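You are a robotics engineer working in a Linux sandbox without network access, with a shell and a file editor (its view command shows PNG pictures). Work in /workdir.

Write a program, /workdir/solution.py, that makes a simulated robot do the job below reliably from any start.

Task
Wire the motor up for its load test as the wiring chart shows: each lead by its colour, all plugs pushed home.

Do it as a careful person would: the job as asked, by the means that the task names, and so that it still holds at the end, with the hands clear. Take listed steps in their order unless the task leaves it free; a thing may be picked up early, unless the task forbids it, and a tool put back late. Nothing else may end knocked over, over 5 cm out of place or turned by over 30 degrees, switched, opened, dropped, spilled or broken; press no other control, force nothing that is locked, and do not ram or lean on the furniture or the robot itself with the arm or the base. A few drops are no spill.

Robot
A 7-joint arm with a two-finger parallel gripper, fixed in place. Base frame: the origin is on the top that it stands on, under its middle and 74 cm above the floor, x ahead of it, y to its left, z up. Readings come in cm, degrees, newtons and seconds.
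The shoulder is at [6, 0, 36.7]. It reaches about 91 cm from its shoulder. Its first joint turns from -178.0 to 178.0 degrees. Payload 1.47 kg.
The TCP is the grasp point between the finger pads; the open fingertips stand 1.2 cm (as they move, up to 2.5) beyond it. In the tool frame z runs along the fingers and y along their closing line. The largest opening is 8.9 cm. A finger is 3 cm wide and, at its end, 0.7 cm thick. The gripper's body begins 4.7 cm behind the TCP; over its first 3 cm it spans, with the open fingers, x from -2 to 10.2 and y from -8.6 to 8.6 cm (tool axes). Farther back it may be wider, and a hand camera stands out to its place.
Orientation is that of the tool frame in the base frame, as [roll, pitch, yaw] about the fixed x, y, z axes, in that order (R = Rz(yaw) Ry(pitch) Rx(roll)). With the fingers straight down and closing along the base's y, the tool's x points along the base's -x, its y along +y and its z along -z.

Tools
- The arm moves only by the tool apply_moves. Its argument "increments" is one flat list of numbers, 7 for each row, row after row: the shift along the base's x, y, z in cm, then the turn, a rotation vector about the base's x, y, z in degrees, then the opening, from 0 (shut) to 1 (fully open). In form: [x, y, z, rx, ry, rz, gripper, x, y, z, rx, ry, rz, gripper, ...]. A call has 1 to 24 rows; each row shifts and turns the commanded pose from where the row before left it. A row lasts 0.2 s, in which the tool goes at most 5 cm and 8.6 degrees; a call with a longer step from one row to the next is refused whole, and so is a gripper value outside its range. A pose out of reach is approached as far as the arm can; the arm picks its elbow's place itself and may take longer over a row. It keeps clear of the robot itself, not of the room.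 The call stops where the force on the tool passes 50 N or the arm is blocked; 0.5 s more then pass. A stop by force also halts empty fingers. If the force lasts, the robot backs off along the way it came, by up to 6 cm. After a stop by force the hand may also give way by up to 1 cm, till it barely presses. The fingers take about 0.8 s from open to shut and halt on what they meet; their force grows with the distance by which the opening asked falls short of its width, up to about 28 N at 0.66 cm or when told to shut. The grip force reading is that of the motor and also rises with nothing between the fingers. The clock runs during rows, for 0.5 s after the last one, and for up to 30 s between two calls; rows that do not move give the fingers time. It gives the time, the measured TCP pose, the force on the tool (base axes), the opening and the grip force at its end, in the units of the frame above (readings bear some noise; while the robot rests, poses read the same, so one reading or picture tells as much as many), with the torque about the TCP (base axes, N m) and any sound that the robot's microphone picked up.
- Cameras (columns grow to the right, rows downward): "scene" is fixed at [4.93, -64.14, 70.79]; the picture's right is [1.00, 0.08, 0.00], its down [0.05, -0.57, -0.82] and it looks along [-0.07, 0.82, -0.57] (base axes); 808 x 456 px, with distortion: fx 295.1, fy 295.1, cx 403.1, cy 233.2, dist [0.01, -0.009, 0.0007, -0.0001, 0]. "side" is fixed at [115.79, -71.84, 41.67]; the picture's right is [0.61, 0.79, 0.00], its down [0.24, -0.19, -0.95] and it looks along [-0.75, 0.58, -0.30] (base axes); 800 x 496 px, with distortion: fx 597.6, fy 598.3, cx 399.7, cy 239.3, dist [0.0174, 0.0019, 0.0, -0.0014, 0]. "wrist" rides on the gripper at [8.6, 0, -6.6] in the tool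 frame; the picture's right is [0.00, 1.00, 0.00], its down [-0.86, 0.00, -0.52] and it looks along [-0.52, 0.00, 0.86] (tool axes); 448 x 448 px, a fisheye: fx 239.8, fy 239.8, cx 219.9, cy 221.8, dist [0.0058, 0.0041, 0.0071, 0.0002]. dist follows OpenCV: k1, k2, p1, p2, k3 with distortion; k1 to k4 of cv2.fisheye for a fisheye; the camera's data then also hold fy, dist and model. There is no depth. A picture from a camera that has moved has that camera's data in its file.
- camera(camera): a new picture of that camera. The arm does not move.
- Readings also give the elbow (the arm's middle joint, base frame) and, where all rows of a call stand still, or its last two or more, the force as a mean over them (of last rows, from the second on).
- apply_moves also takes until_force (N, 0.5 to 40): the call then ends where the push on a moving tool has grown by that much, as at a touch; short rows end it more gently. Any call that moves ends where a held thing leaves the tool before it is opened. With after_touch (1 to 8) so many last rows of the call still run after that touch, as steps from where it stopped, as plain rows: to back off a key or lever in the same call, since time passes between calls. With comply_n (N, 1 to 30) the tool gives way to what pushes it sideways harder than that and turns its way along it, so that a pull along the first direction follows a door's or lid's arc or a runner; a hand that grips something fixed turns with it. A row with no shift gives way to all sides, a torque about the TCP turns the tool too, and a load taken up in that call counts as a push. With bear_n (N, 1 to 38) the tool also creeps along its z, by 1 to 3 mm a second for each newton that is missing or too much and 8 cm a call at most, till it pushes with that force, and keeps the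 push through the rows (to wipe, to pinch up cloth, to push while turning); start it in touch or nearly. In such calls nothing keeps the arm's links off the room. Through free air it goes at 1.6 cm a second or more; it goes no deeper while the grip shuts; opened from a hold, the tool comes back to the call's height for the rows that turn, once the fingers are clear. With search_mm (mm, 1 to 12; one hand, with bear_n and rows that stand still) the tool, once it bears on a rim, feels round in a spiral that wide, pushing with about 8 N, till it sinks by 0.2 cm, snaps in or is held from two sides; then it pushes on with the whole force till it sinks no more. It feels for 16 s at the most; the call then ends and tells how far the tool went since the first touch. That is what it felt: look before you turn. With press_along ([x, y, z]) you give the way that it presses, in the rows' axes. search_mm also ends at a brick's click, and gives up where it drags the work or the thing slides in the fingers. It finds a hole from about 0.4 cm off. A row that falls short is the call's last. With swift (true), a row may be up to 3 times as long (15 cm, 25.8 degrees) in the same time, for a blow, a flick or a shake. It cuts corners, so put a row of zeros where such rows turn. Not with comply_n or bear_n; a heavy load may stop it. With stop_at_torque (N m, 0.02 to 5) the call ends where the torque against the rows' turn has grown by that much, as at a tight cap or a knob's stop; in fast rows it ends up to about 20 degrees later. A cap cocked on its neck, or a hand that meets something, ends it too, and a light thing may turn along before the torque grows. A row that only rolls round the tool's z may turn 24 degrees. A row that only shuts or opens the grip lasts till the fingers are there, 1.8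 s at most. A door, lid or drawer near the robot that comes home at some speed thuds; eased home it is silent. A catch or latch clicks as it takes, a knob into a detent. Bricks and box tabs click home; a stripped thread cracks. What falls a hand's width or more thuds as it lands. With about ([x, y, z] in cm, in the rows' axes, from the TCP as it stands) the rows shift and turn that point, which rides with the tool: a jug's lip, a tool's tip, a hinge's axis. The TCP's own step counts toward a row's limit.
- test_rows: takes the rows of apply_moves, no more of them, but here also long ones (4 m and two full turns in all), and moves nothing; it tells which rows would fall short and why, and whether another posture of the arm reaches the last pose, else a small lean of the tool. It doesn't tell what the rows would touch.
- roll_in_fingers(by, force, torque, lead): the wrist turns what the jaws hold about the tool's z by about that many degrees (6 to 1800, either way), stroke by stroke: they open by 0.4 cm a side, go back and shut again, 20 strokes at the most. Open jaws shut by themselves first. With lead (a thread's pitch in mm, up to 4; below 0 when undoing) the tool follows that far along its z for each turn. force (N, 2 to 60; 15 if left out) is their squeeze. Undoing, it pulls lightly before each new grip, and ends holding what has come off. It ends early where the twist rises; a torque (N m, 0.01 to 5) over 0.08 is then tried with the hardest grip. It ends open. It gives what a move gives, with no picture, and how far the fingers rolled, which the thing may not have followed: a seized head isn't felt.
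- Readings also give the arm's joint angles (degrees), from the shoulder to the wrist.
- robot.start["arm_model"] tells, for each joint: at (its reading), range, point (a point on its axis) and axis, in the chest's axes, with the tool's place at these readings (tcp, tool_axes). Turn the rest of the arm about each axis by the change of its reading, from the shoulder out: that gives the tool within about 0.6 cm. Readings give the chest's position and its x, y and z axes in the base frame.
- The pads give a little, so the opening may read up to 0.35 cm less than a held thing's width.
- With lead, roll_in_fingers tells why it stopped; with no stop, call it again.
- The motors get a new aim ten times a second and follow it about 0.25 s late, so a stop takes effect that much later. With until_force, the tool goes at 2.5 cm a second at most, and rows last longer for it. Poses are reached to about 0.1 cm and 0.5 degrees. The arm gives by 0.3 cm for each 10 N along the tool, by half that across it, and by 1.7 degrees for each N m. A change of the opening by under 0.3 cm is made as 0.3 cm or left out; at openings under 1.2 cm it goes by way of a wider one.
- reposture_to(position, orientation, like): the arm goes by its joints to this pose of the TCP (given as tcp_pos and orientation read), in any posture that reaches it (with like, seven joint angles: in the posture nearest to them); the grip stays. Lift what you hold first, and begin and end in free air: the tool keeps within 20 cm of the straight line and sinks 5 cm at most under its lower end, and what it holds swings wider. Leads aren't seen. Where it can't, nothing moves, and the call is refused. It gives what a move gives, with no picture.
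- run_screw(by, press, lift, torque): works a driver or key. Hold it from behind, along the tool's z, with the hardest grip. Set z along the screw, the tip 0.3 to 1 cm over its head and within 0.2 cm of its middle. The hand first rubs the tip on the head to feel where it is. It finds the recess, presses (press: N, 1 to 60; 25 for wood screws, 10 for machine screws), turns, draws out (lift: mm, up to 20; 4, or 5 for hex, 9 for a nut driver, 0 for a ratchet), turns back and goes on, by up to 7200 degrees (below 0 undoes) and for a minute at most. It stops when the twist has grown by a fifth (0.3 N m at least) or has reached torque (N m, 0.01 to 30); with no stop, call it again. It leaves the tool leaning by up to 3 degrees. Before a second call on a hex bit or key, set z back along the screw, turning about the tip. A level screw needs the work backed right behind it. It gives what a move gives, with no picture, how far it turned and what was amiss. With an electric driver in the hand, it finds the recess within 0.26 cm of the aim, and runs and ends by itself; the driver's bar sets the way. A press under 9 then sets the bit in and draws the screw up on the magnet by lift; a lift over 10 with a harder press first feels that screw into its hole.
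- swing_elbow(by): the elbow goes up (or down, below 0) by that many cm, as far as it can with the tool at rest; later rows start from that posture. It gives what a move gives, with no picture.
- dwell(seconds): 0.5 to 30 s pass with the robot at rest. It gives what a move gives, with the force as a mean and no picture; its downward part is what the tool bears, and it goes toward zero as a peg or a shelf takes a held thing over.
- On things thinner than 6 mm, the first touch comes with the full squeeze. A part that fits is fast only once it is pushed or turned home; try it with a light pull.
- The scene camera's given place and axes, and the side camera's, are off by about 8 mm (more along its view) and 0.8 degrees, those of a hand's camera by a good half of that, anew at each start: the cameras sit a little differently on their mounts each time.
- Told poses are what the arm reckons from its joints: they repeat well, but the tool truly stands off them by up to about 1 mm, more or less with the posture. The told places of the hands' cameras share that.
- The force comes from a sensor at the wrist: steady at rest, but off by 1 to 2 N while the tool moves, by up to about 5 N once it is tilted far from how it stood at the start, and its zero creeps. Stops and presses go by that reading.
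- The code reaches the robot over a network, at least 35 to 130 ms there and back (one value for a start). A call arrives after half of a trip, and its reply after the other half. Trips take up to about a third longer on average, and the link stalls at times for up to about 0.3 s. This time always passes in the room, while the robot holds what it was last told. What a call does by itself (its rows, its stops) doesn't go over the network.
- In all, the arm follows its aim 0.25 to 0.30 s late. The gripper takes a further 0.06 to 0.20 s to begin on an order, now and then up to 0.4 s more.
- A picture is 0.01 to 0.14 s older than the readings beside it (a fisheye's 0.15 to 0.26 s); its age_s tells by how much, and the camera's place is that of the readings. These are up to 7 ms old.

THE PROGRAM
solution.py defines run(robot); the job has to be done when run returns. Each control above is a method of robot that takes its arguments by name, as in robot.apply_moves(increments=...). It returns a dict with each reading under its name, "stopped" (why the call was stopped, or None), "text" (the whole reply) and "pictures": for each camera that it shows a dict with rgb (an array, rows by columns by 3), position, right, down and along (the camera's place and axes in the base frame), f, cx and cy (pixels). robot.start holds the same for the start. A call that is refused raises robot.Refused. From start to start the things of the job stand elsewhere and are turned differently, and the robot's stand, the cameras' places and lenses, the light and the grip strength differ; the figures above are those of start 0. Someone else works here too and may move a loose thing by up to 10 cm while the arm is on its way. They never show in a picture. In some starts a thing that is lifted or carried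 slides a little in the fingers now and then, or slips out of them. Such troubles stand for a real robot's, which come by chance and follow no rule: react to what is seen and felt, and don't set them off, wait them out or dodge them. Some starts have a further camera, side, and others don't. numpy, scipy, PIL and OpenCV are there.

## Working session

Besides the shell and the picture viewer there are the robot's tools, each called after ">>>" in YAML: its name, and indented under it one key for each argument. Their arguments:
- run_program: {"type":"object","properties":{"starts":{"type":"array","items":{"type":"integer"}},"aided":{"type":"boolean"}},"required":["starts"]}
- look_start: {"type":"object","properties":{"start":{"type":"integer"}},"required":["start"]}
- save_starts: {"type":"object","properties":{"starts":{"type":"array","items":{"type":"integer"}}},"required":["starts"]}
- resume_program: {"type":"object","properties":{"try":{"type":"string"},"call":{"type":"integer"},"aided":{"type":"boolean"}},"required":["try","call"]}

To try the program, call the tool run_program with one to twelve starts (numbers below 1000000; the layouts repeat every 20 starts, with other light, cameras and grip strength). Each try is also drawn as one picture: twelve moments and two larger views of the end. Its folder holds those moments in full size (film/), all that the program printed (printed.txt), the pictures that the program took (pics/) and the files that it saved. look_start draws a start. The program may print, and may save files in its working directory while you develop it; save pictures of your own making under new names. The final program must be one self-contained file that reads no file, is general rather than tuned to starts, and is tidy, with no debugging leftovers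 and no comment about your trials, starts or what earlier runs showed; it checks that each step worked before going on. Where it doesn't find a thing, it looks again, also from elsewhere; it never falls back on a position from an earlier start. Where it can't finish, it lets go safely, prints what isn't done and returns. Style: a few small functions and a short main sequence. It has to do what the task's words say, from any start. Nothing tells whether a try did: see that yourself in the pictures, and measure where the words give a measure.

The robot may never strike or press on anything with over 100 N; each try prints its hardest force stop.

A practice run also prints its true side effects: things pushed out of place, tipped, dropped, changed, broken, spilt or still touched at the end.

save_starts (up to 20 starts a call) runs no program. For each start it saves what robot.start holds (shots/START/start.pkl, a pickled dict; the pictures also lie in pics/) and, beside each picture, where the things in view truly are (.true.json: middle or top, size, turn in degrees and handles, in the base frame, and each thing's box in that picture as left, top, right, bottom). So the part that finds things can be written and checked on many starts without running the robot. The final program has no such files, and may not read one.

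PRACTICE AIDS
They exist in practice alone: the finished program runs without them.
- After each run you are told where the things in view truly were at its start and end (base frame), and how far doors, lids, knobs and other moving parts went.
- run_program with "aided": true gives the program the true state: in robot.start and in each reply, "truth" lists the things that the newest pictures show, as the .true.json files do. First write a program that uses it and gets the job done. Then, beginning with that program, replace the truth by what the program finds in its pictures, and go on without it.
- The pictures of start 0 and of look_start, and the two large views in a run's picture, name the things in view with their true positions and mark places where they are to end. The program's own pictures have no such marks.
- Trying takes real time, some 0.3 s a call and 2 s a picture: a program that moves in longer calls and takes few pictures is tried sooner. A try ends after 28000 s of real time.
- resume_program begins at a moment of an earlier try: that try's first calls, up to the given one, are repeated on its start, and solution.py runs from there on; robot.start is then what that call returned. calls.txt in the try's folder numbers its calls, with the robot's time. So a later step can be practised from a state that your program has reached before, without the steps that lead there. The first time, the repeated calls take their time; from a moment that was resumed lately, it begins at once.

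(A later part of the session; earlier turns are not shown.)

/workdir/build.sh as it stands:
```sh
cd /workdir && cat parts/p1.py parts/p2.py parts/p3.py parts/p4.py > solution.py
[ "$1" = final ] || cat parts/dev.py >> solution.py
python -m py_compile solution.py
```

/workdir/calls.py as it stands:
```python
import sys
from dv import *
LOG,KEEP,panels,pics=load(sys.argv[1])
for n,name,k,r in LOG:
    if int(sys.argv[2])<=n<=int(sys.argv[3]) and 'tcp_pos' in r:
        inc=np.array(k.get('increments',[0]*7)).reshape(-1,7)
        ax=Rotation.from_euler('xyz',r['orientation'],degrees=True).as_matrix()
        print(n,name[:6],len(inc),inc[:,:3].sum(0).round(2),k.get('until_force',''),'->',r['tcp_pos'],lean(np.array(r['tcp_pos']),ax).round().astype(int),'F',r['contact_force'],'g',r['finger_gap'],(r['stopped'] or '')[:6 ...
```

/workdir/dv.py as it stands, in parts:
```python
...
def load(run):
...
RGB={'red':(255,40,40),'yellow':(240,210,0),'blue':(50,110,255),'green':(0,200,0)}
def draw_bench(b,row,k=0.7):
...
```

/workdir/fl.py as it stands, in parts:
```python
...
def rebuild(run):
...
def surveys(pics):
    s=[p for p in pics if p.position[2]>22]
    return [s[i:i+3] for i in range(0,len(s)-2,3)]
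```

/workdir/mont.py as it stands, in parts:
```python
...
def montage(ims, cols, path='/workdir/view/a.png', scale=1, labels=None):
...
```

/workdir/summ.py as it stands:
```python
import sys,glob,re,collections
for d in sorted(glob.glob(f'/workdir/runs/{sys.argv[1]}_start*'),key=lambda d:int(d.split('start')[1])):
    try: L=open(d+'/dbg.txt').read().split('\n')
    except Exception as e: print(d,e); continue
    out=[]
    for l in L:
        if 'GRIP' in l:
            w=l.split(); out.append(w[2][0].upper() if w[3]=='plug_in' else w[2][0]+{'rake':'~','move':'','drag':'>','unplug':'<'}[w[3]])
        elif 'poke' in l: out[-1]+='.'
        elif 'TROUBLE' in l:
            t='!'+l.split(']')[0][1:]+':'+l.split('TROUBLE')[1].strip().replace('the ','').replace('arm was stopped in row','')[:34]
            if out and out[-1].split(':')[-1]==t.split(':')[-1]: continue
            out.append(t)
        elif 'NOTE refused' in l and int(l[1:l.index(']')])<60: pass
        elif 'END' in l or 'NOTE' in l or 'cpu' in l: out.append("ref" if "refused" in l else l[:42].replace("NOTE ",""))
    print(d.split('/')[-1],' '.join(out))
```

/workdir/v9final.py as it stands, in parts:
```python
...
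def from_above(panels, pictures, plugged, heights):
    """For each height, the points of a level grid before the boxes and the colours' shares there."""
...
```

>>> run_program:
  starts: [215,26,227,229,224,232]

```text
start 215: the program ran to its end; ended at 1100 s after 544 calls; force stops 0; side effects: none; picture: runs/032_start215/film.png
truly, at the start (base frame, cm): red test lead middle [30.6, -16.5, 0.3]; red test plug middle [16.2, -20.1, 0.7], turned -151.0 degrees; red test plug middle [45.1, -13.0, 0.7], turned 153.0 degrees; yellow test lead middle [73.7, -10.9, 0.3]; yellow test plug middle [59.2, -14.4, 0.7], turned -130.0 degrees; yellow test plug middle [88.1, -7.3, 0.7], turned -179.0 degrees; blue test lead middle [49.3, -20.2, 0.3]; blue test plug middle [20.4, -25.6, 0.7], turned -164.0 degrees; blue test plug middle [78.2, -14.9, 0.7], turned 172.0 degrees; green test lead middle [43.4, -28.2, 0.3]; green test plug middle [9.5, -30.3, 0.7], turned -143.0 degrees; green test plug middle [77.2, -26.2, 0.7], turned -153.0 degrees
truly, at the end (base frame, cm): red test lead middle [40.2, -16.0, 3.3]; red test plug middle [35.8, -7.8, 4.2], turned 114.0 degrees; red test plug middle [46.8, -7.8, 4.2], turned -165.0 degrees; yellow test lead middle [59.8, -16.0, 3.4]; yellow test plug middle [53.2, -7.8, 4.2], turned 85.0 degrees; yellow test plug middle [64.2, -7.8, 4.2], turned -112.0 degrees; blue test lead middle [50.9, -19.6, 1.4]; blue test plug middle [31.0, -7.8, 4.2], turned 94.0 degrees; blue test plug middle [69.0, -7.8, 4.2], turned -7.0 degrees; green test lead middle [49.8, -20.9, 1.6]; green test plug middle [26.2, -7.8, 4.2], turned 15.0 degrees; green test plug middle [73.8, -7.8, 4.2], turned -131.0 degrees

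start 26: the program ran to its end; ended at 2457 s after 1095 calls; force stops 0; side effects: none; picture: runs/032_start26/film.png
truly, at the start (base frame, cm): red test lead middle [31.9, -4.4, 0.3]; red test plug middle [17.4, -1.1, 0.7], turned -178.0 degrees; red test plug middle [46.4, -7.6, 0.7], turned 127.0 degrees; yellow test lead middle [69.1, -11.8, 0.4]; yellow test plug middle [54.5, -12.7, 0.7], turned 11.0 degrees; yellow test plug middle [83.9, -12.0, 0.7], turned 136.0 degrees; blue test lead middle [57.4, -14.8, 0.3]; blue test plug middle [28.9, -8.6, 0.7], turned -144.0 degrees; blue test plug middle [86.4, -18.9, 0.7], turned 161.0 degrees; green test lead middle [40.6, -13.4, 0.3]; green test plug middle [6.7, -15.6, 0.7], turned -161.0 degrees; green test plug middle [74.3, -10.9, 0.7], turned 3.0 degrees
truly, at the end (base frame, cm): red test lead middle [39.5, -10.8, 3.7]; red test plug middle [35.8, -2.9, 4.2], turned 10.0 degrees; red test plug middle [46.8, -2.8, 4.2], turned -176.0 degrees; yellow test lead middle [57.6, -10.8, 2.7]; yellow test plug middle [53.2, -2.8, 4.2], turned 105.0 degrees; yellow test plug middle [64.2, -2.8, 4.2], turned -137.0 degrees; blue test lead middle [47.8, -14.0, 1.7]; blue test plug middle [31.0, -2.8, 4.2], turned 11.0 degrees; blue test plug middle [69.0, -2.8, 4.2], turned -134.0 degrees; green test lead middle [47.3, -9.9, 2.9]; green test plug middle [26.2, -2.8, 4.2], turned 10.0 degrees; green test plug middle [73.8, -2.8, 4.2], turned -178.0 degrees

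start 227: the program ran to its end; ended at 1374 s after 640 calls; force stops 0; side effects: none; picture: runs/032_start227/film.png
truly, at the start (base frame, cm): red test lead middle [41.3, -4.3, 0.3]; red test plug middle [27.0, -8.7, 0.7], turned -148.0 degrees; red test plug middle [55.5, 0.1, 0.7], turned 156.0 degrees; yellow test lead middle [61.0, -4.9, 0.3]; yellow test plug middle [46.2, -6.9, 0.7], turned -136.0 degrees; yellow test plug middle [75.7, -2.9, 0.7], turned 175.0 degrees; blue test lead middle [55.1, -13.0, 0.3]; blue test plug middle [25.7, -12.7, 0.7], turned -175.0 degrees; blue test plug middle [84.5, -13.3, 0.7], turned 161.0 degrees; green test lead middle [40.3, -18.3, 0.3]; green test plug middle [6.7, -14.2, 0.7], turned -153.0 degrees; green test plug middle [74.0, -22.3, 0.7], turned -163.0 degrees
truly, at the end (base frame, cm): red test lead middle [40.1, -5.8, 2.7]; red test plug middle [35.8, 2.2, 4.2], turned 8.0 degrees; red test plug middle [46.8, 2.2, 4.2], turned -12.0 degrees; yellow test lead middle [59.6, -6.0, 3.7]; yellow test plug middle [53.2, 2.2, 4.2], turned 0.0 degrees; yellow test plug middle [64.2, 2.2, 4.2], turned -31.0 degrees; blue test lead middle [52.1, -8.9, 1.5]; blue test plug middle [31.0, 2.2, 4.2], turned 17.0 degrees; blue test plug middle [69.0, 2.2, 4.2], turned -90.0 degrees; green test lead middle [49.9, -9.9, 1.6]; green test plug middle [26.2, 2.2, 4.2], turned 174.0 degrees; green test plug middle [73.8, 2.2, 4.2], turned -109.0 degrees

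start 229: the program ran to its end; ended at 1398 s after 639 calls; force stops 0; side effects: none; picture: runs/032_start229/film.png
truly, at the start (base frame, cm): red test lead middle [41.7, -8.0, 0.3]; red test plug middle [27.1, -11.2, 0.7], turned -153.0 degrees; red test plug middle [56.2, -4.8, 0.7], turned 152.0 degrees; yellow test lead middle [61.0, -7.4, 0.3]; yellow test plug middle [46.1, -7.7, 0.7], turned -143.0 degrees; yellow test plug middle [75.9, -7.1, 0.7], turned 169.0 degrees; blue test lead middle [51.4, -19.9, 0.3]; blue test plug middle [22.1, -21.5, 0.7], turned -171.0 degrees; blue test plug middle [80.8, -18.3, 0.7], turned 165.0 degrees; green test lead middle [54.6, -15.1, 0.3]; green test plug middle [20.7, -15.6, 0.7], turned -146.0 degrees; green test plug middle [88.5, -14.6, 0.7], turned -156.0 degrees
truly, at the end (base frame, cm): red test lead middle [41.4, -11.1, 3.9]; red test plug middle [35.8, -2.8, 4.2], turned 0.0 degrees; red test plug middle [46.8, -2.8, 4.2], turned 0.0 degrees; yellow test lead middle [60.1, -10.9, 3.3]; yellow test plug middle [53.2, -2.8, 4.2], turned 12.0 degrees; yellow test plug middle [64.2, -2.8, 4.2], turned -108.0 degrees; blue test lead middle [51.3, -14.8, 1.7]; blue test plug middle [31.0, -2.8, 4.2], turned 24.0 degrees; blue test plug middle [69.0, -2.8, 4.2], turned -123.0 degrees; green test lead middle [50.1, -15.7, 1.4]; green test plug middle [26.2, -2.8, 4.2], turned 179.0 degrees; green test plug middle [73.8, -2.8, 4.2], turned -147.0 degrees

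start 224: the program ran to its end; ended at 1096 s after 535 calls; force stops 0; side effects: none; picture: runs/032_start224/film.png
truly, at the start (base frame, cm): red test lead middle [32.3, -21.1, 0.3]; red test plug middle [17.6, -23.0, 0.7], turned -158.0 degrees; red test plug middle [47.1, -19.1, 0.7], turned 147.0 degrees; yellow test lead middle [69.4, -23.1, 0.3]; yellow test plug middle [54.5, -24.8, 0.7], turned -137.0 degrees; yellow test plug middle [84.1, -21.4, 0.7], turned 174.0 degrees; blue test lead middle [47.6, -22.7, 0.3]; blue test plug middle [18.9, -28.9, 0.7], turned -162.0 degrees; blue test plug middle [76.3, -16.5, 0.7], turned 174.0 degrees; green test lead middle [38.3, -33.2, 0.3]; green test plug middle [4.4, -32.0, 0.7], turned -149.0 degrees; green test plug middle [72.2, -34.4, 0.7], turned -159.0 degrees
truly, at the end (base frame, cm): red test lead middle [40.1, -21.0, 3.2]; red test plug middle [35.8, -12.8, 4.2], turned 129.0 degrees; red test plug middle [46.8, -12.8, 4.2], turned -166.0 degrees; yellow test lead middle [59.8, -21.0, 3.4]; yellow test plug middle [53.2, -12.8, 4.2], turned 145.0 degrees; yellow test plug middle [64.2, -12.8, 4.2], turned -167.0 degrees; blue test lead middle [48.1, -23.0, 1.8]; blue test plug middle [31.0, -12.8, 4.2], turned 49.0 degrees; blue test plug middle [69.0, -12.8, 4.2], turned -96.0 degrees; green test lead middle [49.7, -25.7, 1.4]; green test plug middle [26.2, -12.8, 4.2], turned 82.0 degrees; green test plug middle [73.8, -12.8, 4.2], turned -174.0 degrees

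start 232: the program ran to its end; ended at 1299 s after 607 calls; force stops 0; side effects: none; picture: runs/032_start232/film.png
truly, at the start (base frame, cm): red test lead middle [41.1, -4.3, 0.3]; red test plug middle [27.4, -10.4, 0.7], turned -141.0 degrees; red test plug middle [54.7, 1.7, 0.7], turned 163.0 degrees; yellow test lead middle [73.3, -5.4, 0.3]; yellow test plug middle [59.2, -10.4, 0.7], turned -124.0 degrees; yellow test plug middle [87.3, -0.4, 0.7], turned -173.0 degrees; blue test lead middle [37.7, -13.3, 0.3]; blue test plug middle [8.4, -15.2, 0.7], turned -171.0 degrees; blue test plug middle [67.1, -11.5, 0.7], turned 165.0 degrees; green test lead middle [40.9, -20.9, 0.3]; green test plug middle [7.0, -20.6, 0.7], turned -147.0 degrees; green test plug middle [74.8, -21.2, 0.7], turned -157.0 degrees
truly, at the end (base frame, cm): red test lead middle [40.2, -6.0, 3.4]; red test plug middle [35.8, 2.2, 4.2], turned 163.0 degrees; red test plug middle [46.8, 2.2, 4.2], turned -99.0 degrees; yellow test lead middle [59.6, -6.1, 3.3]; yellow test plug middle [53.2, 2.2, 4.2], turned 109.0 degrees; yellow test plug middle [64.2, 2.2, 4.2], turned -133.0 degrees; blue test lead middle [49.2, -9.3, 1.6]; blue test plug middle [31.0, 2.2, 4.2], turned 66.0 degrees; blue test plug middle [69.0, 2.2, 4.2], turned -135.0 degrees; green test lead middle [49.8, -10.2, 1.7]; green test plug middle [26.2, 2.2, 4.2], turned 176.0 degrees; green test plug middle [73.8, 2.2, 4.2], turned -53.0 degrees
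```

```bash
cd /workdir && python summ.py 032; python t31.py 032; cat >> t31.py <<'EOF'
EOF
python - <<'EOF'
import pickle,glob
for d in sorted(glob.glob('/workdir/runs/032_start*')):
    LOG,KEEP=pickle.load(open(d+'/log.pkl','rb'))
    print(d[-9:],[(n,r['heard']) for n,name,k,r in LOG if r.get('heard') and 'snap' not in str(r['heard'])])
EOF
grep -E "poke True" runs/032_start26/dbg.txt
```

```text
032_start26 ref r~ r~ r~ r> r> !202:fingers did not get all way down r> r> g> r> r Y. r> r> g> r> R. r R. Y. B. b !719: 2: held thing left tool; commande b> b B. g> !843:lead is caught [849] hooked g> !871:lead is caught [877] hooked g> G. g> g> !1000:lead is caught [1006] hooked g G. [1092] END 8 short 0.24 cpu 168
032_start215 ref y~ y~ y> R. R. Y. Y. B. B. G. G. [541] END 8 short 0.09 cpu 28
032_start224 ref y> b> R. R. Y. Y. B. B. G. G. [532] END 8 short 0.06 cpu 31
032_start227 ref r~ r> y> g> R. R. y> Y. Y. B. b B. G.... G. [637] END 8 short 0.05 cpu 50
032_start229 ref r~ y> g> R. R. y> y> y~ y> Y. Y. B. B. G. G. [636] END 8 short 0.19 cpu 48
032_start232 ref r~ y> b> g> R.. R. Y. y Y. B. B. G. G. [604] END 8 short 0.18 cpu 50
48
d_before [0.53 0.88 1.05 1.1  1.24 1.31 1.36]
F_before [11.63 12.21 13.46 14.79 17.17 23.48 24.63]
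d_snap [1.   1.3  1.48 1.57 1.66 1.78 1.85]
F_snap [ 9.68 10.26 12.08 13.68 15.76 18.59 23.08]
lat [0.3  0.45 0.77 1.1  1.69 2.5  3.26]
n_after [2.   3.   4.75 6.   7.   7.   7.  ]
d_end [1.   1.29 1.48 1.59 1.67 1.78 1.84]
F_end [-0.59  1.05  2.88  3.98  4.4   4.86  4.97]
short [-0.24 -0.1  -0.05  0.    0.03  0.06  0.09]
[ 0.87 13.43  1.29 13.15  1.15  7.    1.29  4.2   0.09] ('032_start26', 1072)
[ 1.12 12.6   1.57 10.26  1.44  4.    1.61  2.52  0.08] ('032_start232', 539)
[ 1.02 22.99  1.5  18.06  3.26  2.    1.49  0.62  0.07] ('032_start227', 573)
[ 1.22 16.15  1.63 13.64  2.11  3.    1.64  4.31  0.06] ('032_start232', 446)
[ 1.19 14.71  1.58 10.76  1.93  4.    1.62  4.2   0.05] ('032_start215', 473)
[ 1.29 17.1   1.66 15.86  1.07  6.    1.67  4.38  0.05] ('032_start227', 618)
[ 1.26 14.77  1.69 13.71  0.87  7.    1.69  4.46  0.04] ('032_start224', 512)
[ 1.24 16.98  1.67 16.44  2.15  6.    1.68  4.71  0.04] ('032_start224', 419)
[ 1.09 24.63  1.63 23.08  1.23  6.    1.63  3.32  0.04] ('032_start215', 522)
[ 0.89 14.73  1.3  14.93  2.13  7.    1.29  4.81  0.04] ('032_start26', 811)
_start215 []
_start224 []
_start227 []
_start229 []
_start232 []
2_start26 []
[381]   poke True F 19.81 d 1.34
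[529]   poke True F 22.54 d 1.01
[602]   poke True F 20.18 d 1.39
[649]   poke True F 18.23 d 1.24
[694]   poke True F 19.92 d 1.59
[817]   poke True F 19.01 d 1.31
[947]   poke True F 22.31 d 1.42
[1078]   poke True F 16.74 d 1.29
```

```bash
cd /workdir && python - <<'EOF'
import pickle,glob
LOG,KEEP=pickle.load(open('/workdir/runs/032_start26/log.pkl','rb'))
for n,pl,g in KEEP['steps'][10:]:
    print(n,{f'{a[:2]}{b}':round(float(v),2) for (a,b),v in sorted(pl.items())})
EOF
python calls.py 032_start26 515 536
```

```text
349 {}
396 {'meOUT': 0.11}
422 {'meOUT': 0.12}
448 {'meOUT': 0.14}
474 {'meOUT': 0.14}
500 {'meOUT': 0.07}
544 {'meOUT': 0.12, 'suL': -0.09}
571 {'meOUT': 0.11, 'suL': -0.12}
616 {'meIN': 0.07, 'meOUT': 0.12, 'suL': -0.12}
664 {'meIN': 0.12, 'meOUT': 0.15, 'moL': 0.17, 'suL': -0.13}
709 {'meIN': 0.06, 'meOUT': 0.12, 'moL': 0.16, 'suL': -0.12, 'suN': -0.03}
731 {'meIN': 0.12, 'meOUT': 0.16, 'moL': 0.19, 'suL': -0.13, 'suN': -0.02}
757 {'meIN': 0.13, 'meOUT': 0.16, 'moL': 0.17, 'suL': -0.13, 'suN': -0.02}
783 {'meIN': 0.14, 'meOUT': 0.14, 'moL': 0.16, 'suL': -0.14, 'suN': -0.04}
832 {'meIN': 0.1, 'meOUT': 0.15, 'moL': 0.16, 'moN': 0.19, 'suL': -0.12, 'suN': -0.02}
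860 {'meIN': 0.03, 'meOUT': 0.08, 'moL': 0.15, 'moN': 0.19, 'suL': -0.13, 'suN': -0.02}
889 {'meIN': 0.07, 'meOUT': 0.12, 'moL': 0.17, 'moN': 0.19, 'suL': -0.12, 'suN': 0.02}
917 {'meIN': 0.11, 'meOUT': 0.14, 'moL': 0.15, 'moN': 0.2, 'suL': -0.09, 'suN': 0.01}
962 {'meIN': 0.06, 'meOUT': 0.09, 'moL': 0.17, 'moN': 0.2, 'suE': 0.13, 'suL': -0.1, 'suN': 0.03}
988 {'meIN': 0.04, 'meOUT': 0.09, 'moL': 0.15, 'moN': 0.19, 'suE': 0.04, 'suL': -0.13, 'suN': -0.0}
1018 {'meIN': 0.12, 'meOUT': 0.14, 'moL': 0.18, 'moN': 0.21, 'suE': 0.06, 'suL': -0.02, 'suN': 0.04}
1045 {'meIN': 0.05, 'meOUT': 0.13, 'moL': 0.16, 'moN': 0.2, 'suE': -0.0, 'suL': -0.09, 'suN': -0.02}
1092 {'meIN': 0.13, 'meOUT': 0.16, 'moE': 0.24, 'moL': 0.21, 'moN': 0.24, 'suE': 0.02, 'suL': -0.06, 'suN': 0.01}
515 dwell 1 [0 0 0]  -> [35.68, -7.47, 6.1] [90 17  0] F [-0.2, 0.4, -1.5] g 1.35 
517 apply_ 1 [ 0.09  0.86 -0.16] 7 -> [35.73, -6.57, 5.97] [90 17  0] F [-0.2, 0.5, -1.4] g 1.35 
518 apply_ 3 [0. 0. 0.]  -> [35.74, -6.6, 5.98] [90 17  0] F [-0.2, 0.5, -1.6] g 1.35 
519 apply_ 3 [-0.   0.3  0. ]  -> [35.71, -6.34, 5.9] [90 17  0] F [-2.2, -1.1, -2.4] g 1.35 
520 apply_ 3 [-0.05  0.3  -0.02]  -> [35.72, -6.2, 5.94] [90 17  0] F [-1.6, -3.8, -1.8] g 1.35 
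521 apply_ 3 [-0.04  0.3  -0.  ]  -> [35.69, -5.85, 5.92] [90 17  0] F [-1.1, -2.4, -1.7] g 1.35 
522 apply_ 3 [-0.04  0.3  -0.01]  -> [35.66, -5.67, 5.99] [90 17  0] F [-1.6, -5.5, -1.4] g 1.35 
523 apply_ 3 [-0.04  0.3  -0.01]  -> [35.65, -5.59, 6.0] [90 16  0] F [-2.2, -9.7, -0.6] g 1.35 
524 apply_ 3 [-0.06  0.3   0.01]  -> [35.64, -5.52, 6.01] [90 16  0] F [-2.2, -12.7, -0.8] g 1.35 
525 apply_ 3 [-0.06  0.3   0.02]  -> [35.68, -5.04, 6.05] [90 16  0] F [-0.2, -10.0, -2.0] g 1.35 
526 apply_ 3 [ 0.01  0.3  -0.05]  -> [35.66, -5.03, 6.06] [90 16  0] F [-0.7, -16.2, -2.1] g 1.35 
527 apply_ 3 [-0.02  0.3  -0.02]  -> [35.66, -5.02, 6.09] [90 15  0] F [-2.9, -22.8, 0.4] g 1.35 
528 apply_ 3 [-0.08 -0.77  0.03]  -> [35.68, -5.04, 6.03] [90 16 -1] F [2.7, -6.4, -3.7] g 1.32 
529 apply_ 3 [ 0.09 -0.24 -0.07]  -> [35.68, -5.04, 6.04] [90 16 -1] F [1.9, -2.4, -1.2] g 1.32 
530 apply_ 3 [0. 0. 0.]  -> [35.51, -4.91, 5.93] [90 17  0] F [0.1, 0.6, -1.2] g 2.31 
531 apply_ 1 [ 0.  -0.5  0. ]  -> [35.51, -5.45, 5.92] [90 17  0] F [0.0, 0.6, -1.3] g 2.31 
532 apply_ 6 [ 0.   0.  20.7] 5 -> [35.45, -5.39, 26.58] [90 16  0] F [-0.1, 0.6, -1.5] g 2.31 
533 repost 1 [0 0 0]  -> [40.86, -9.21, 26.98] [ 90 -10   0] F [0.4, 0.8, -1.5] g 2.31 
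534 apply_ 3 [-10.55   2.82  -0.45]  -> [30.23, -6.33, 26.47] [ 90 -10   0] F [0.6, 0.9, -1.4] g 2.31 
535 apply_ 2 [ 0.08 -0.06 -6.81] 8 -> [30.35, -6.38, 19.75] [ 90 -10   0] F [0.6, 0.8, -1.3] g 2.31 
536 dwell 1 [0 0 0]  -> [30.34, -6.39, 19.73] [ 90 -10   0] F [0.4, 0.9, -1.4] g 2.31 
```

```bash
cd /workdir && sh build.sh final && cp solution.py v10final.py && wc -l solution.py && awk 'length>120' solution.py | wc -l; grep -n -i -E "dbg|pickle|open\(|truth|start [0-9]" solution.py; python - <<'EOF'
import ast,re
s=open('/workdir/solution.py').read(); t=ast.parse(s)
names=[n.name for n in ast.walk(t) if isinstance(n,(ast.FunctionDef,ast.ClassDef))]
names+=[x.id for n in t.body if isinstance(n,ast.Assign) for tg in n.targets for x in ast.walk(tg) if isinstance(x,ast.Name)]
names+=[(a.asname or a.name) for n in t.body if isinstance(n,(ast.Import,ast.ImportFrom)) for a in n.names]
print('unused:',[n for n in set(names) if len(re.findall(r'\b'+n+r'\b',s))<2])
EOF
grep -n "#" solution.py | cut -c1-150
```

```text
1016 solution.py
0
unused: ['run']
18:# The wiring chart: each lead's left and right socket, the short leads first.
26:# The boxes from left to right: their width, and their sockets to the right of the panel's middle.
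33:BENCH_DEPTH = 28.0  # from the panels to the front edge
34:# The leads' colours against the bench's: the logarithms of red over green and of blue over green.
37:HOME = 0.45  # a plug that seems to stand farther out of its socket is not home
41:STAND = (np.array([0, 5, 0]), np.eye(3), (15.2, 19.7, 11.2))  # its middle, axes and half sizes
42:FLANGE, WRIST = 24.7, 7.6  # from the TCP back to the flange, and from there aside to the wrist
44:REACH, FOLDED, COLUMN = 63.3, 21.5, 9.5  # the shoulder's most to the wrist, least to the flange and to the hand
47:# The hand as blocks in the tool frame: x from and to, z from and to, half its width, and how that grows with the gap.
51:TILT, RAKE_ROLL = 17.0, 42.0  # how the fingers lean to keep the hand off the panels
53:PLUG_GAP, CABLE_GAP = 2.3, 1.6  # how far the fingers open for them
54:GRIP_BACK = 1.85  # from the front of a plug to the middle of the fingertips
55:CELL = 0.1  # the grain of the view from above
56:FIRM_PUSH = 17.0  # seats a plug that has snapped in
58:# Where the pin feels for its socket: to the left of the aim, and above it.
60:# Places from which to look for the boxes: bearing and distance from the shoulder, and the camera's yaw.
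62:# Places at which the bench is felt: to the right of the row's middle, and out from the panels.
64:# Rounds of close views of a panel: from how far aside, out and up, and with what tilt and roll.
67:# A loose end of a lead: its path runs from the plug on, and its anchor is the other plug if that is in.
69:# A way to take hold of an end, the function that uses it, and the pose in which the hand lets go.
86:# ---- Geometry
168:# ---- The camera and the arm
284:# ---- Finding the boxes
406:    # One touch may have come down on a cable, so the most level plane through three of them counts.
442:# ---- Seeing the leads
571:            # A lead that hangs over the front edge counts as running along it.
632:# ---- Choosing what to do next
778:    # A plug waits for the other one of its lead if it would come to hang over that.
792:# ---- Handling the leads
913:    # The picture tells the height less well than the fingers do, so a small rise counts only in part.
918:    # The pin starts a degree up, as the arm gives by that much under the push.
963:# ---- The job
```

>>> run_program:
  starts: [240,241,242,243,244,245,246,247,248,249]

```text
start 240: the program ran to its end; ended at 3174 s after 1392 calls; force stops 0; side effects: none; picture: runs/033_start240/film.png
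truly, at the start (base frame, cm): red test lead middle [33.2, -12.0, 0.3]; red test plug middle [18.9, -7.8, 0.7], turned 175.0 degrees; red test plug middle [47.5, -16.2, 0.7], turned 125.0 degrees; yellow test lead middle [70.2, -17.7, 0.6]; yellow test plug middle [58.9, -25.6, 0.7], turned 51.0 degrees; yellow test plug middle [84.6, -14.8, 0.7], turned 157.0 degrees; blue test lead middle [55.0, -15.1, 0.3]; blue test plug middle [26.2, -9.1, 0.7], turned 139.0 degrees; blue test plug middle [83.6, -20.8, 0.7], turned -159.0 degrees; green test lead middle [42.8, -20.8, 0.3]; green test plug middle [9.4, -26.7, 0.7], turned -155.0 degrees; green test plug middle [76.2, -14.8, 0.7], turned 14.0 degrees
truly, at the end (base frame, cm): red test lead middle [39.9, -15.7, 3.1]; red test plug middle [35.8, -7.8, 4.2], turned 165.0 degrees; red test plug middle [46.8, -7.9, 4.2], turned 0.0 degrees; yellow test lead middle [57.2, -14.6, 1.8]; yellow test plug middle [53.2, -7.8, 4.2], turned -18.0 degrees; yellow test plug middle [64.2, -7.8, 4.2], turned 179.0 degrees; blue test lead middle [51.1, -17.5, 2.1]; blue test plug middle [31.0, -7.8, 4.2], turned -3.0 degrees; blue test plug middle [69.0, -7.8, 4.2], turned -173.0 degrees; green test lead middle [48.8, -18.8, 2.1]; green test plug middle [26.2, -7.8, 4.2], turned -180.0 degrees; green test plug middle [73.8, -7.8, 4.2], turned 26.0 degrees
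Trouble: the fingers did not get all the way down
Trouble: the fingers did not get all the way down
Trouble: the fingers did not get all the way down
Trouble: the lead is caught
Trouble: the green lead does not lie as it seemed to
Trouble: the green lead does not lie as it seemed to
Trouble: the green lead does not lie as it seemed to
Trouble: the green lead does not lie as it seemed to
Trouble: the green lead does not lie as it seemed to
Trouble: the green lead does not lie as it seemed to
Trouble: the fingers missed the lead
All eight plugs are home.

start 241: the program ran to its end; ended at 1326 s after 627 calls; force stops 0; side effects: none; picture: runs/033_start241/film.png
truly, at the start (base frame, cm): red test lead middle [37.4, -15.2, 0.5]; red test plug middle [23.0, -18.6, 0.7], turned 43.0 degrees; red test plug middle [51.6, -10.6, 0.7], turned 50.0 degrees; yellow test lead middle [55.3, -17.4, 0.5]; yellow test plug middle [40.5, -19.5, 0.7], turned 5.0 degrees; yellow test plug middle [70.0, -15.4, 0.8], turned 93.0 degrees; blue test lead middle [54.6, -19.7, 0.3]; blue test plug middle [25.7, -14.2, 0.7], turned -128.0 degrees; blue test plug middle [83.4, -25.3, 0.7], turned 94.0 degrees; green test lead middle [48.9, -21.1, 0.3]; green test plug middle [15.7, -27.8, 0.7], turned 158.0 degrees; green test plug middle [82.1, -14.4, 0.7], turned 131.0 degrees
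truly, at the end (base frame, cm): red test lead middle [40.1, -15.9, 2.9]; red test plug middle [35.8, -7.8, 4.2], turned 14.0 degrees; red test plug middle [46.8, -7.8, 4.2], turned -119.0 degrees; yellow test lead middle [59.8, -16.0, 3.4]; yellow test plug middle [53.2, -7.8, 4.2], turned 131.0 degrees; yellow test plug middle [64.2, -7.8, 4.2], turned -152.0 degrees; blue test lead middle [52.4, -18.6, 1.7]; blue test plug middle [31.0, -7.8, 4.2], turned 15.0 degrees; blue test plug middle [69.0, -7.8, 4.2], turned -10.0 degrees; green test lead middle [49.3, -19.9, 1.4]; green test plug middle [26.2, -7.8, 4.2], turned 72.0 degrees; green test plug middle [73.8, -7.8, 4.2], turned -115.0 degrees
All eight plugs are home.

start 242: the program ran to its end; ended at 6652 s after 2991 calls; force stops 0; side effects: none; picture: runs/033_start242/film.png
truly, at the start (base frame, cm): red test lead middle [28.2, -10.9, 0.3]; red test plug middle [20.5, 1.8, 0.7], turned 118.0 degrees; red test plug middle [36.3, -23.4, 0.7], turned 88.0 degrees; yellow test lead middle [41.8, -39.9, 0.5]; yellow test plug middle [30.3, -30.5, 0.7], turned -36.0 degrees; yellow test plug middle [52.8, -50.0, 0.7], turned -160.0 degrees; blue test lead middle [42.3, -31.7, 0.3]; blue test plug middle [22.3, -10.2, 0.7], turned 140.0 degrees; blue test plug middle [62.3, -53.2, 0.7], turned 118.0 degrees; green test lead middle [38.5, -37.1, 0.3]; green test plug middle [17.1, -10.8, 0.7], turned 163.0 degrees; green test plug middle [60.0, -63.3, 0.7], turned 156.0 degrees
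truly, at the end (base frame, cm): red test lead middle [34.0, -27.6, 4.2]; red test plug middle [34.0, -16.7, 4.2], turned -93.0 degrees; red test plug middle [41.7, -24.5, 4.2], turned 117.0 degrees; yellow test lead middle [45.9, -39.5, 2.8]; yellow test plug middle [46.3, -29.0, 4.2], turned -27.0 degrees; yellow test plug middle [54.0, -36.8, 4.2], turned 149.0 degrees; blue test lead middle [37.1, -32.7, 2.5]; blue test plug middle [57.4, -40.1, 4.2], turned 131.0 degrees; blue test plug middle [30.6, -13.3, 4.2], turned -103.0 degrees; green test lead middle [35.6, -35.2, 1.4]; green test plug middle [27.2, -9.9, 4.2], turned 133.0 degrees; green test plug middle [55.0, -48.6, 0.8], turned 127.0 degrees
Trouble: the fingers did not get all the way down
Trouble: the lead is caught
Trouble: the fingers did not get all the way down
Trouble: the arm was the held thing left the tool; the commanded pose is now the measured one
Trouble: the fingers did not get all the way down
Trouble: the fingers did not get all the way down
Trouble: the fingers did not get all the way down
Trouble: the fingers did not get all the way down
Trouble: the fingers did not get all the way down
Trouble: the fingers did not get all the way down
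Trouble: the fingers did not get all the way down
Trouble: the fingers did not get all the way down
Trouble: the fingers did not get all the way down
Trouble: the fingers did not get all the way down
Trouble: the lead is caught
Trouble: the fingers did not get all the way down
Trouble: the fingers did not get all the way down
Trouble: the green plug did not go in
Trouble: the green plug did not go in
Trouble: the green plug did not go in
Trouble: the green plug did not go in
Trouble: the lead is caught
Not done: no plug is home in socket E of the motor.

start 243: the program ran to its end; ended at 2087 s after 984 calls; force stops 0; side effects: none; picture: runs/033_start243/film.png
truly, at the start (base frame, cm): red test lead middle [26.5, -11.1, 0.3]; red test plug middle [20.9, 2.7, 0.7], turned 127.0 degrees; red test plug middle [32.2, -24.9, 0.7], turned 71.0 degrees; yellow test lead middle [48.9, -38.7, 0.3]; yellow test plug middle [39.4, -27.2, 0.7], turned 165.0 degrees; yellow test plug middle [58.3, -50.2, 0.7], turned 117.0 degrees; blue test lead middle [33.3, -34.3, 0.3]; blue test plug middle [17.1, -10.0, 0.7], turned 78.0 degrees; blue test plug middle [49.7, -57.0, 0.7], turned -136.0 degrees; green test lead middle [36.4, -39.9, 0.3]; green test plug middle [12.2, -16.0, 0.7], turned 141.0 degrees; green test plug middle [60.5, -63.6, 0.7], turned 179.0 degrees
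truly, at the end (base frame, cm): red test lead middle [31.3, -25.3, 2.8]; red test plug middle [34.0, -16.7, 4.2], turned 2.0 degrees; red test plug middle [41.7, -24.5, 4.2], turned 150.0 degrees; yellow test lead middle [44.8, -39.2, 3.3]; yellow test plug middle [46.3, -29.0, 4.2], turned 103.0 degrees; yellow test plug middle [54.0, -36.7, 4.2], turned 45.0 degrees; blue test lead middle [35.7, -35.3, 2.1]; blue test plug middle [30.6, -13.3, 4.2], turned 135.0 degrees; blue test plug middle [57.4, -40.1, 4.2], turned 135.0 degrees; green test lead middle [34.8, -34.9, 1.5]; green test plug middle [27.2, -9.9, 4.2], turned -27.0 degrees; green test plug middle [60.8, -43.5, 4.2], turned -135.0 degrees
Trouble: the red plug did not go in
All eight plugs are home.

start 244: the program ran to its end; ended at 1119 s after 527 calls; force stops 0; side effects: none; picture: runs/033_start244/film.png
truly, at the start (base frame, cm): red test lead middle [32.3, -21.1, 0.3]; red test plug middle [17.6, -23.0, 0.7], turned -158.0 degrees; red test plug middle [47.1, -19.1, 0.7], turned 147.0 degrees; yellow test lead middle [69.4, -23.1, 0.3]; yellow test plug middle [54.5, -24.8, 0.7], turned -137.0 degrees; yellow test plug middle [84.1, -21.4, 0.7], turned 174.0 degrees; blue test lead middle [47.6, -22.7, 0.3]; blue test plug middle [18.9, -28.9, 0.7], turned -162.0 degrees; blue test plug middle [76.3, -16.5, 0.7], turned 174.0 degrees; green test lead middle [38.3, -33.2, 0.3]; green test plug middle [4.4, -32.0, 0.7], turned -149.0 degrees; green test plug middle [72.2, -34.4, 0.7], turned -159.0 degrees
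truly, at the end (base frame, cm): red test lead middle [40.1, -21.0, 3.3]; red test plug middle [35.8, -12.8, 4.2], turned 63.0 degrees; red test plug middle [46.8, -12.8, 4.2], turned -136.0 degrees; yellow test lead middle [59.8, -21.0, 3.3]; yellow test plug middle [53.2, -12.8, 4.2], turned 49.0 degrees; yellow test plug middle [64.2, -12.8, 4.2], turned -33.0 degrees; blue test lead middle [48.1, -23.0, 1.8]; blue test plug middle [31.0, -12.8, 4.2], turned -147.0 degrees; blue test plug middle [69.0, -12.8, 4.2], turned 9.0 degrees; green test lead middle [49.7, -25.8, 1.5]; green test plug middle [26.2, -12.8, 4.2], turned 33.0 degrees; green test plug middle [73.8, -12.8, 4.2], turned -177.0 degrees
All eight plugs are home.

start 245: the program ran to its end; ended at 1271 s after 601 calls; force stops 0; side effects: none; picture: runs/033_start245/film.png
truly, at the start (base frame, cm): red test lead middle [37.8, -25.7, 0.5]; red test plug middle [24.0, -20.4, 0.7], turned -22.0 degrees; red test plug middle [52.1, -28.0, 0.7], turned 10.0 degrees; yellow test lead middle [69.3, -14.8, 0.4]; yellow test plug middle [54.9, -19.4, 0.7], turned 167.0 degrees; yellow test plug middle [83.4, -10.5, 0.7], turned 151.0 degrees; blue test lead middle [52.7, -31.4, 0.3]; blue test plug middle [23.3, -31.4, 0.7], turned -168.0 degrees; blue test plug middle [82.1, -31.4, 0.7], turned 167.0 degrees; green test lead middle [39.9, -25.7, 0.3]; green test plug middle [6.1, -26.9, 0.7], turned 127.0 degrees; green test plug middle [73.8, -25.7, 0.7], turned -113.0 degrees
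truly, at the end (base frame, cm): red test lead middle [42.2, -20.3, 2.5]; red test plug middle [35.8, -12.8, 4.2], turned -62.0 degrees; red test plug middle [46.8, -12.8, 4.2], turned 78.0 degrees; yellow test lead middle [58.6, -21.0, 3.7]; yellow test plug middle [53.2, -12.8, 4.2], turned 165.0 degrees; yellow test plug middle [64.2, -12.8, 4.2], turned -111.0 degrees; blue test lead middle [50.4, -24.6, 1.6]; blue test plug middle [31.0, -12.8, 4.2], turned 100.0 degrees; blue test plug middle [69.0, -12.8, 4.2], turned 10.0 degrees; green test lead middle [48.2, -23.6, 1.5]; green test plug middle [26.2, -12.8, 4.2], turned 77.0 degrees; green test plug middle [73.8, -12.8, 4.2], turned -174.0 degrees
All eight plugs are home.

start 246: the program ran to its end; ended at 1860 s after 839 calls; force stops 0; side effects: none; picture: runs/033_start246/film.png
truly, at the start (base frame, cm): red test lead middle [31.9, -4.4, 0.3]; red test plug middle [17.4, -1.1, 0.7], turned -178.0 degrees; red test plug middle [46.4, -7.6, 0.7], turned 127.0 degrees; yellow test lead middle [69.1, -11.8, 0.4]; yellow test plug middle [54.5, -12.7, 0.7], turned 11.0 degrees; yellow test plug middle [83.9, -12.0, 0.7], turned 136.0 degrees; blue test lead middle [57.4, -14.8, 0.3]; blue test plug middle [28.9, -8.6, 0.7], turned -144.0 degrees; blue test plug middle [86.4, -18.9, 0.7], turned 161.0 degrees; green test lead middle [40.6, -13.4, 0.3]; green test plug middle [6.7, -15.6, 0.7], turned -161.0 degrees; green test plug middle [74.3, -10.9, 0.7], turned 3.0 degrees
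truly, at the end (base frame, cm): red test lead middle [40.2, -10.9, 3.1]; red test plug middle [35.8, -2.8, 4.2], turned 155.0 degrees; red test plug middle [46.8, -2.8, 4.2], turned -138.0 degrees; yellow test lead middle [59.7, -10.6, 2.4]; yellow test plug middle [53.2, -2.8, 4.2], turned 10.0 degrees; yellow test plug middle [64.2, -2.8, 4.2], turned -11.0 degrees; blue test lead middle [50.4, -14.9, 1.4]; blue test plug middle [31.0, -2.8, 4.2], turned 38.0 degrees; blue test plug middle [69.0, -2.8, 4.2], turned -78.0 degrees; green test lead middle [49.1, -13.5, 1.6]; green test plug middle [26.2, -2.8, 4.2], turned 134.0 degrees; green test plug middle [73.8, -2.8, 4.2], turned -116.0 degrees
All eight plugs are home.

start 247: the program ran to its end; ended at 1320 s after 629 calls; force stops 1, the hardest at 50 N; side effects: none; picture: runs/033_start247/film.png
truly, at the start (base frame, cm): red test lead middle [41.3, -4.3, 0.3]; red test plug middle [27.0, -8.7, 0.7], turned -148.0 degrees; red test plug middle [55.5, 0.1, 0.7], turned 156.0 degrees; yellow test lead middle [61.0, -4.9, 0.3]; yellow test plug middle [46.2, -6.9, 0.7], turned -136.0 degrees; yellow test plug middle [75.7, -2.9, 0.7], turned 175.0 degrees; blue test lead middle [55.1, -13.0, 0.3]; blue test plug middle [25.7, -12.7, 0.7], turned -175.0 degrees; blue test plug middle [84.5, -13.3, 0.7], turned 161.0 degrees; green test lead middle [40.3, -18.3, 0.3]; green test plug middle [6.7, -14.2, 0.7], turned -153.0 degrees; green test plug middle [74.0, -22.3, 0.7], turned -163.0 degrees
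truly, at the end (base frame, cm): red test lead middle [40.3, -5.9, 2.7]; red test plug middle [35.8, 2.2, 4.2], turned 44.0 degrees; red test plug middle [46.8, 2.2, 4.2], turned -124.0 degrees; yellow test lead middle [59.8, -6.0, 3.3]; yellow test plug middle [53.2, 2.2, 4.2], turned 129.0 degrees; yellow test plug middle [64.2, 2.2, 4.2], turned -123.0 degrees; blue test lead middle [52.1, -9.0, 1.6]; blue test plug middle [31.0, 2.2, 4.2], turned 137.0 degrees; blue test plug middle [69.0, 2.2, 4.2], turned -87.0 degrees; green test lead middle [49.3, -10.2, 1.5]; green test plug middle [26.2, 2.2, 4.2], turned 173.0 degrees; green test plug middle [73.8, 2.2, 4.2], turned -116.0 degrees
Trouble: the arm was stopped in row 17: the force on the tool passed its limit at 50 N (the readings are from after the stop); the commanded pose is now the measured one
All eight plugs are home.

start 248: the program ran to its end; ended at 1803 s after 818 calls; force stops 0; side effects: none; picture: runs/033_start248/film.png
truly, at the start (base frame, cm): red test lead middle [40.8, -12.7, 0.5]; red test plug middle [26.5, -16.2, 0.7], turned 135.0 degrees; red test plug middle [54.9, -7.8, 0.7], turned 172.0 degrees; yellow test lead middle [64.0, -9.5, 0.3]; yellow test plug middle [49.1, -10.7, 0.7], turned -134.0 degrees; yellow test plug middle [78.8, -8.3, 0.7], turned -174.0 degrees; blue test lead middle [49.3, -12.6, 0.3]; blue test plug middle [19.9, -12.1, 0.7], turned -178.0 degrees; blue test plug middle [78.7, -13.1, 0.7], turned -175.0 degrees; green test lead middle [42.2, -22.4, 0.3]; green test plug middle [8.3, -23.6, 0.7], turned -145.0 degrees; green test plug middle [76.0, -21.2, 0.7], turned -155.0 degrees
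truly, at the end (base frame, cm): red test lead middle [40.1, -16.0, 3.5]; red test plug middle [35.8, -7.8, 4.2], turned -29.0 degrees; red test plug middle [46.8, -7.8, 4.2], turned -23.0 degrees; yellow test lead middle [60.0, -15.8, 3.3]; yellow test plug middle [53.2, -7.8, 4.2], turned 44.0 degrees; yellow test plug middle [64.2, -7.8, 4.2], turned -48.0 degrees; blue test lead middle [50.9, -17.2, 1.3]; blue test plug middle [31.0, -7.8, 4.2], turned 59.0 degrees; blue test plug middle [69.0, -7.8, 4.2], turned -7.0 degrees; green test lead middle [49.4, -20.7, 1.5]; green test plug middle [26.2, -7.8, 4.2], turned 155.0 degrees; green test plug middle [73.8, -7.8, 4.2], turned -94.0 degrees
Trouble: the fingers did not get all the way down
All eight plugs are home.

start 249: the program ran to its end; ended at 1202 s after 570 calls; force stops 0; side effects: none; picture: runs/033_start249/film.png
truly, at the start (base frame, cm): red test lead middle [41.7, -8.0, 0.3]; red test plug middle [27.1, -11.2, 0.7], turned -153.0 degrees; red test plug middle [56.2, -4.8, 0.7], turned 152.0 degrees; yellow test lead middle [61.0, -7.4, 0.3]; yellow test plug middle [46.1, -7.7, 0.7], turned -143.0 degrees; yellow test plug middle [75.9, -7.1, 0.7], turned 169.0 degrees; blue test lead middle [51.4, -19.9, 0.3]; blue test plug middle [22.1, -21.5, 0.7], turned -171.0 degrees; blue test plug middle [80.8, -18.3, 0.7], turned 165.0 degrees; green test lead middle [54.6, -15.1, 0.3]; green test plug middle [20.7, -15.6, 0.7], turned -146.0 degrees; green test plug middle [88.5, -14.6, 0.7], turned -156.0 degrees
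truly, at the end (base frame, cm): red test lead middle [40.2, -11.0, 3.3]; red test plug middle [35.8, -2.8, 4.2], turned 61.0 degrees; red test plug middle [46.8, -2.8, 4.2], turned -166.0 degrees; yellow test lead middle [59.8, -11.0, 3.4]; yellow test plug middle [53.2, -2.8, 4.2], turned 164.0 degrees; yellow test plug middle [64.2, -2.8, 4.2], turned 69.0 degrees; blue test lead middle [51.2, -14.8, 1.6]; blue test plug middle [31.0, -2.8, 4.2], turned 99.0 degrees; blue test plug middle [69.0, -2.8, 4.2], turned -153.0 degrees; green test lead middle [50.5, -15.7, 1.4]; green test plug middle [26.2, -2.8, 4.2], turned 42.0 degrees; green test plug middle [73.8, -2.8, 4.2], turned -131.0 degrees
All eight plugs are home.
```

```bash
cd /workdir; cat > t27.py <<'EOF'
from fl import *
import sys
panels,pics=rebuild(sys.argv[1])
S=surveys(pics); print(len(S))
a,b,c=map(int,sys.argv[2:5])
ims=[];lab=[]
for g in S[a:b:c]:
    sh=next(from_above(panels,g,{},(0.5,)))[1]
    class B: shares=sh; plugs={c:[] for c in RGB}
    im,px=draw_bench(B,panels['meter'])
    # where the hand came down next
    nxt=[p for p in pics if p.n>g[-1].n][:1]
    if nxt and nxt[0].position[2]<22:
        p=nxt[0]; ty=p.told[:,0]; tz=0.86*p.told[:,2]-0.52*p.told[:,1]; tx=np.cross(ty,tz)
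        tip=p.data['position']-8.6*tx+(6.6+2.5)*tz
        cv2.circle(im,tuple(px(tip).tolist()),12,(255,0,255),3)
    ims.append(cv2.resize(im[:,150:1000],None,fx=.42,fy=.42,interpolation=cv2.INTER_AREA)); lab.append(f'{g[0].n}')
montage(ims,6,labels=lab)
EOF
time python t27.py 033_start242 0 48 1; cp view/a.png view/b.png; python t27.py 033_start242 48 100 1; cp view/a.png view/c.png
```

```text
90
90
real	0m19.457s
user	0m20.070s
sys	0m1.880s
```

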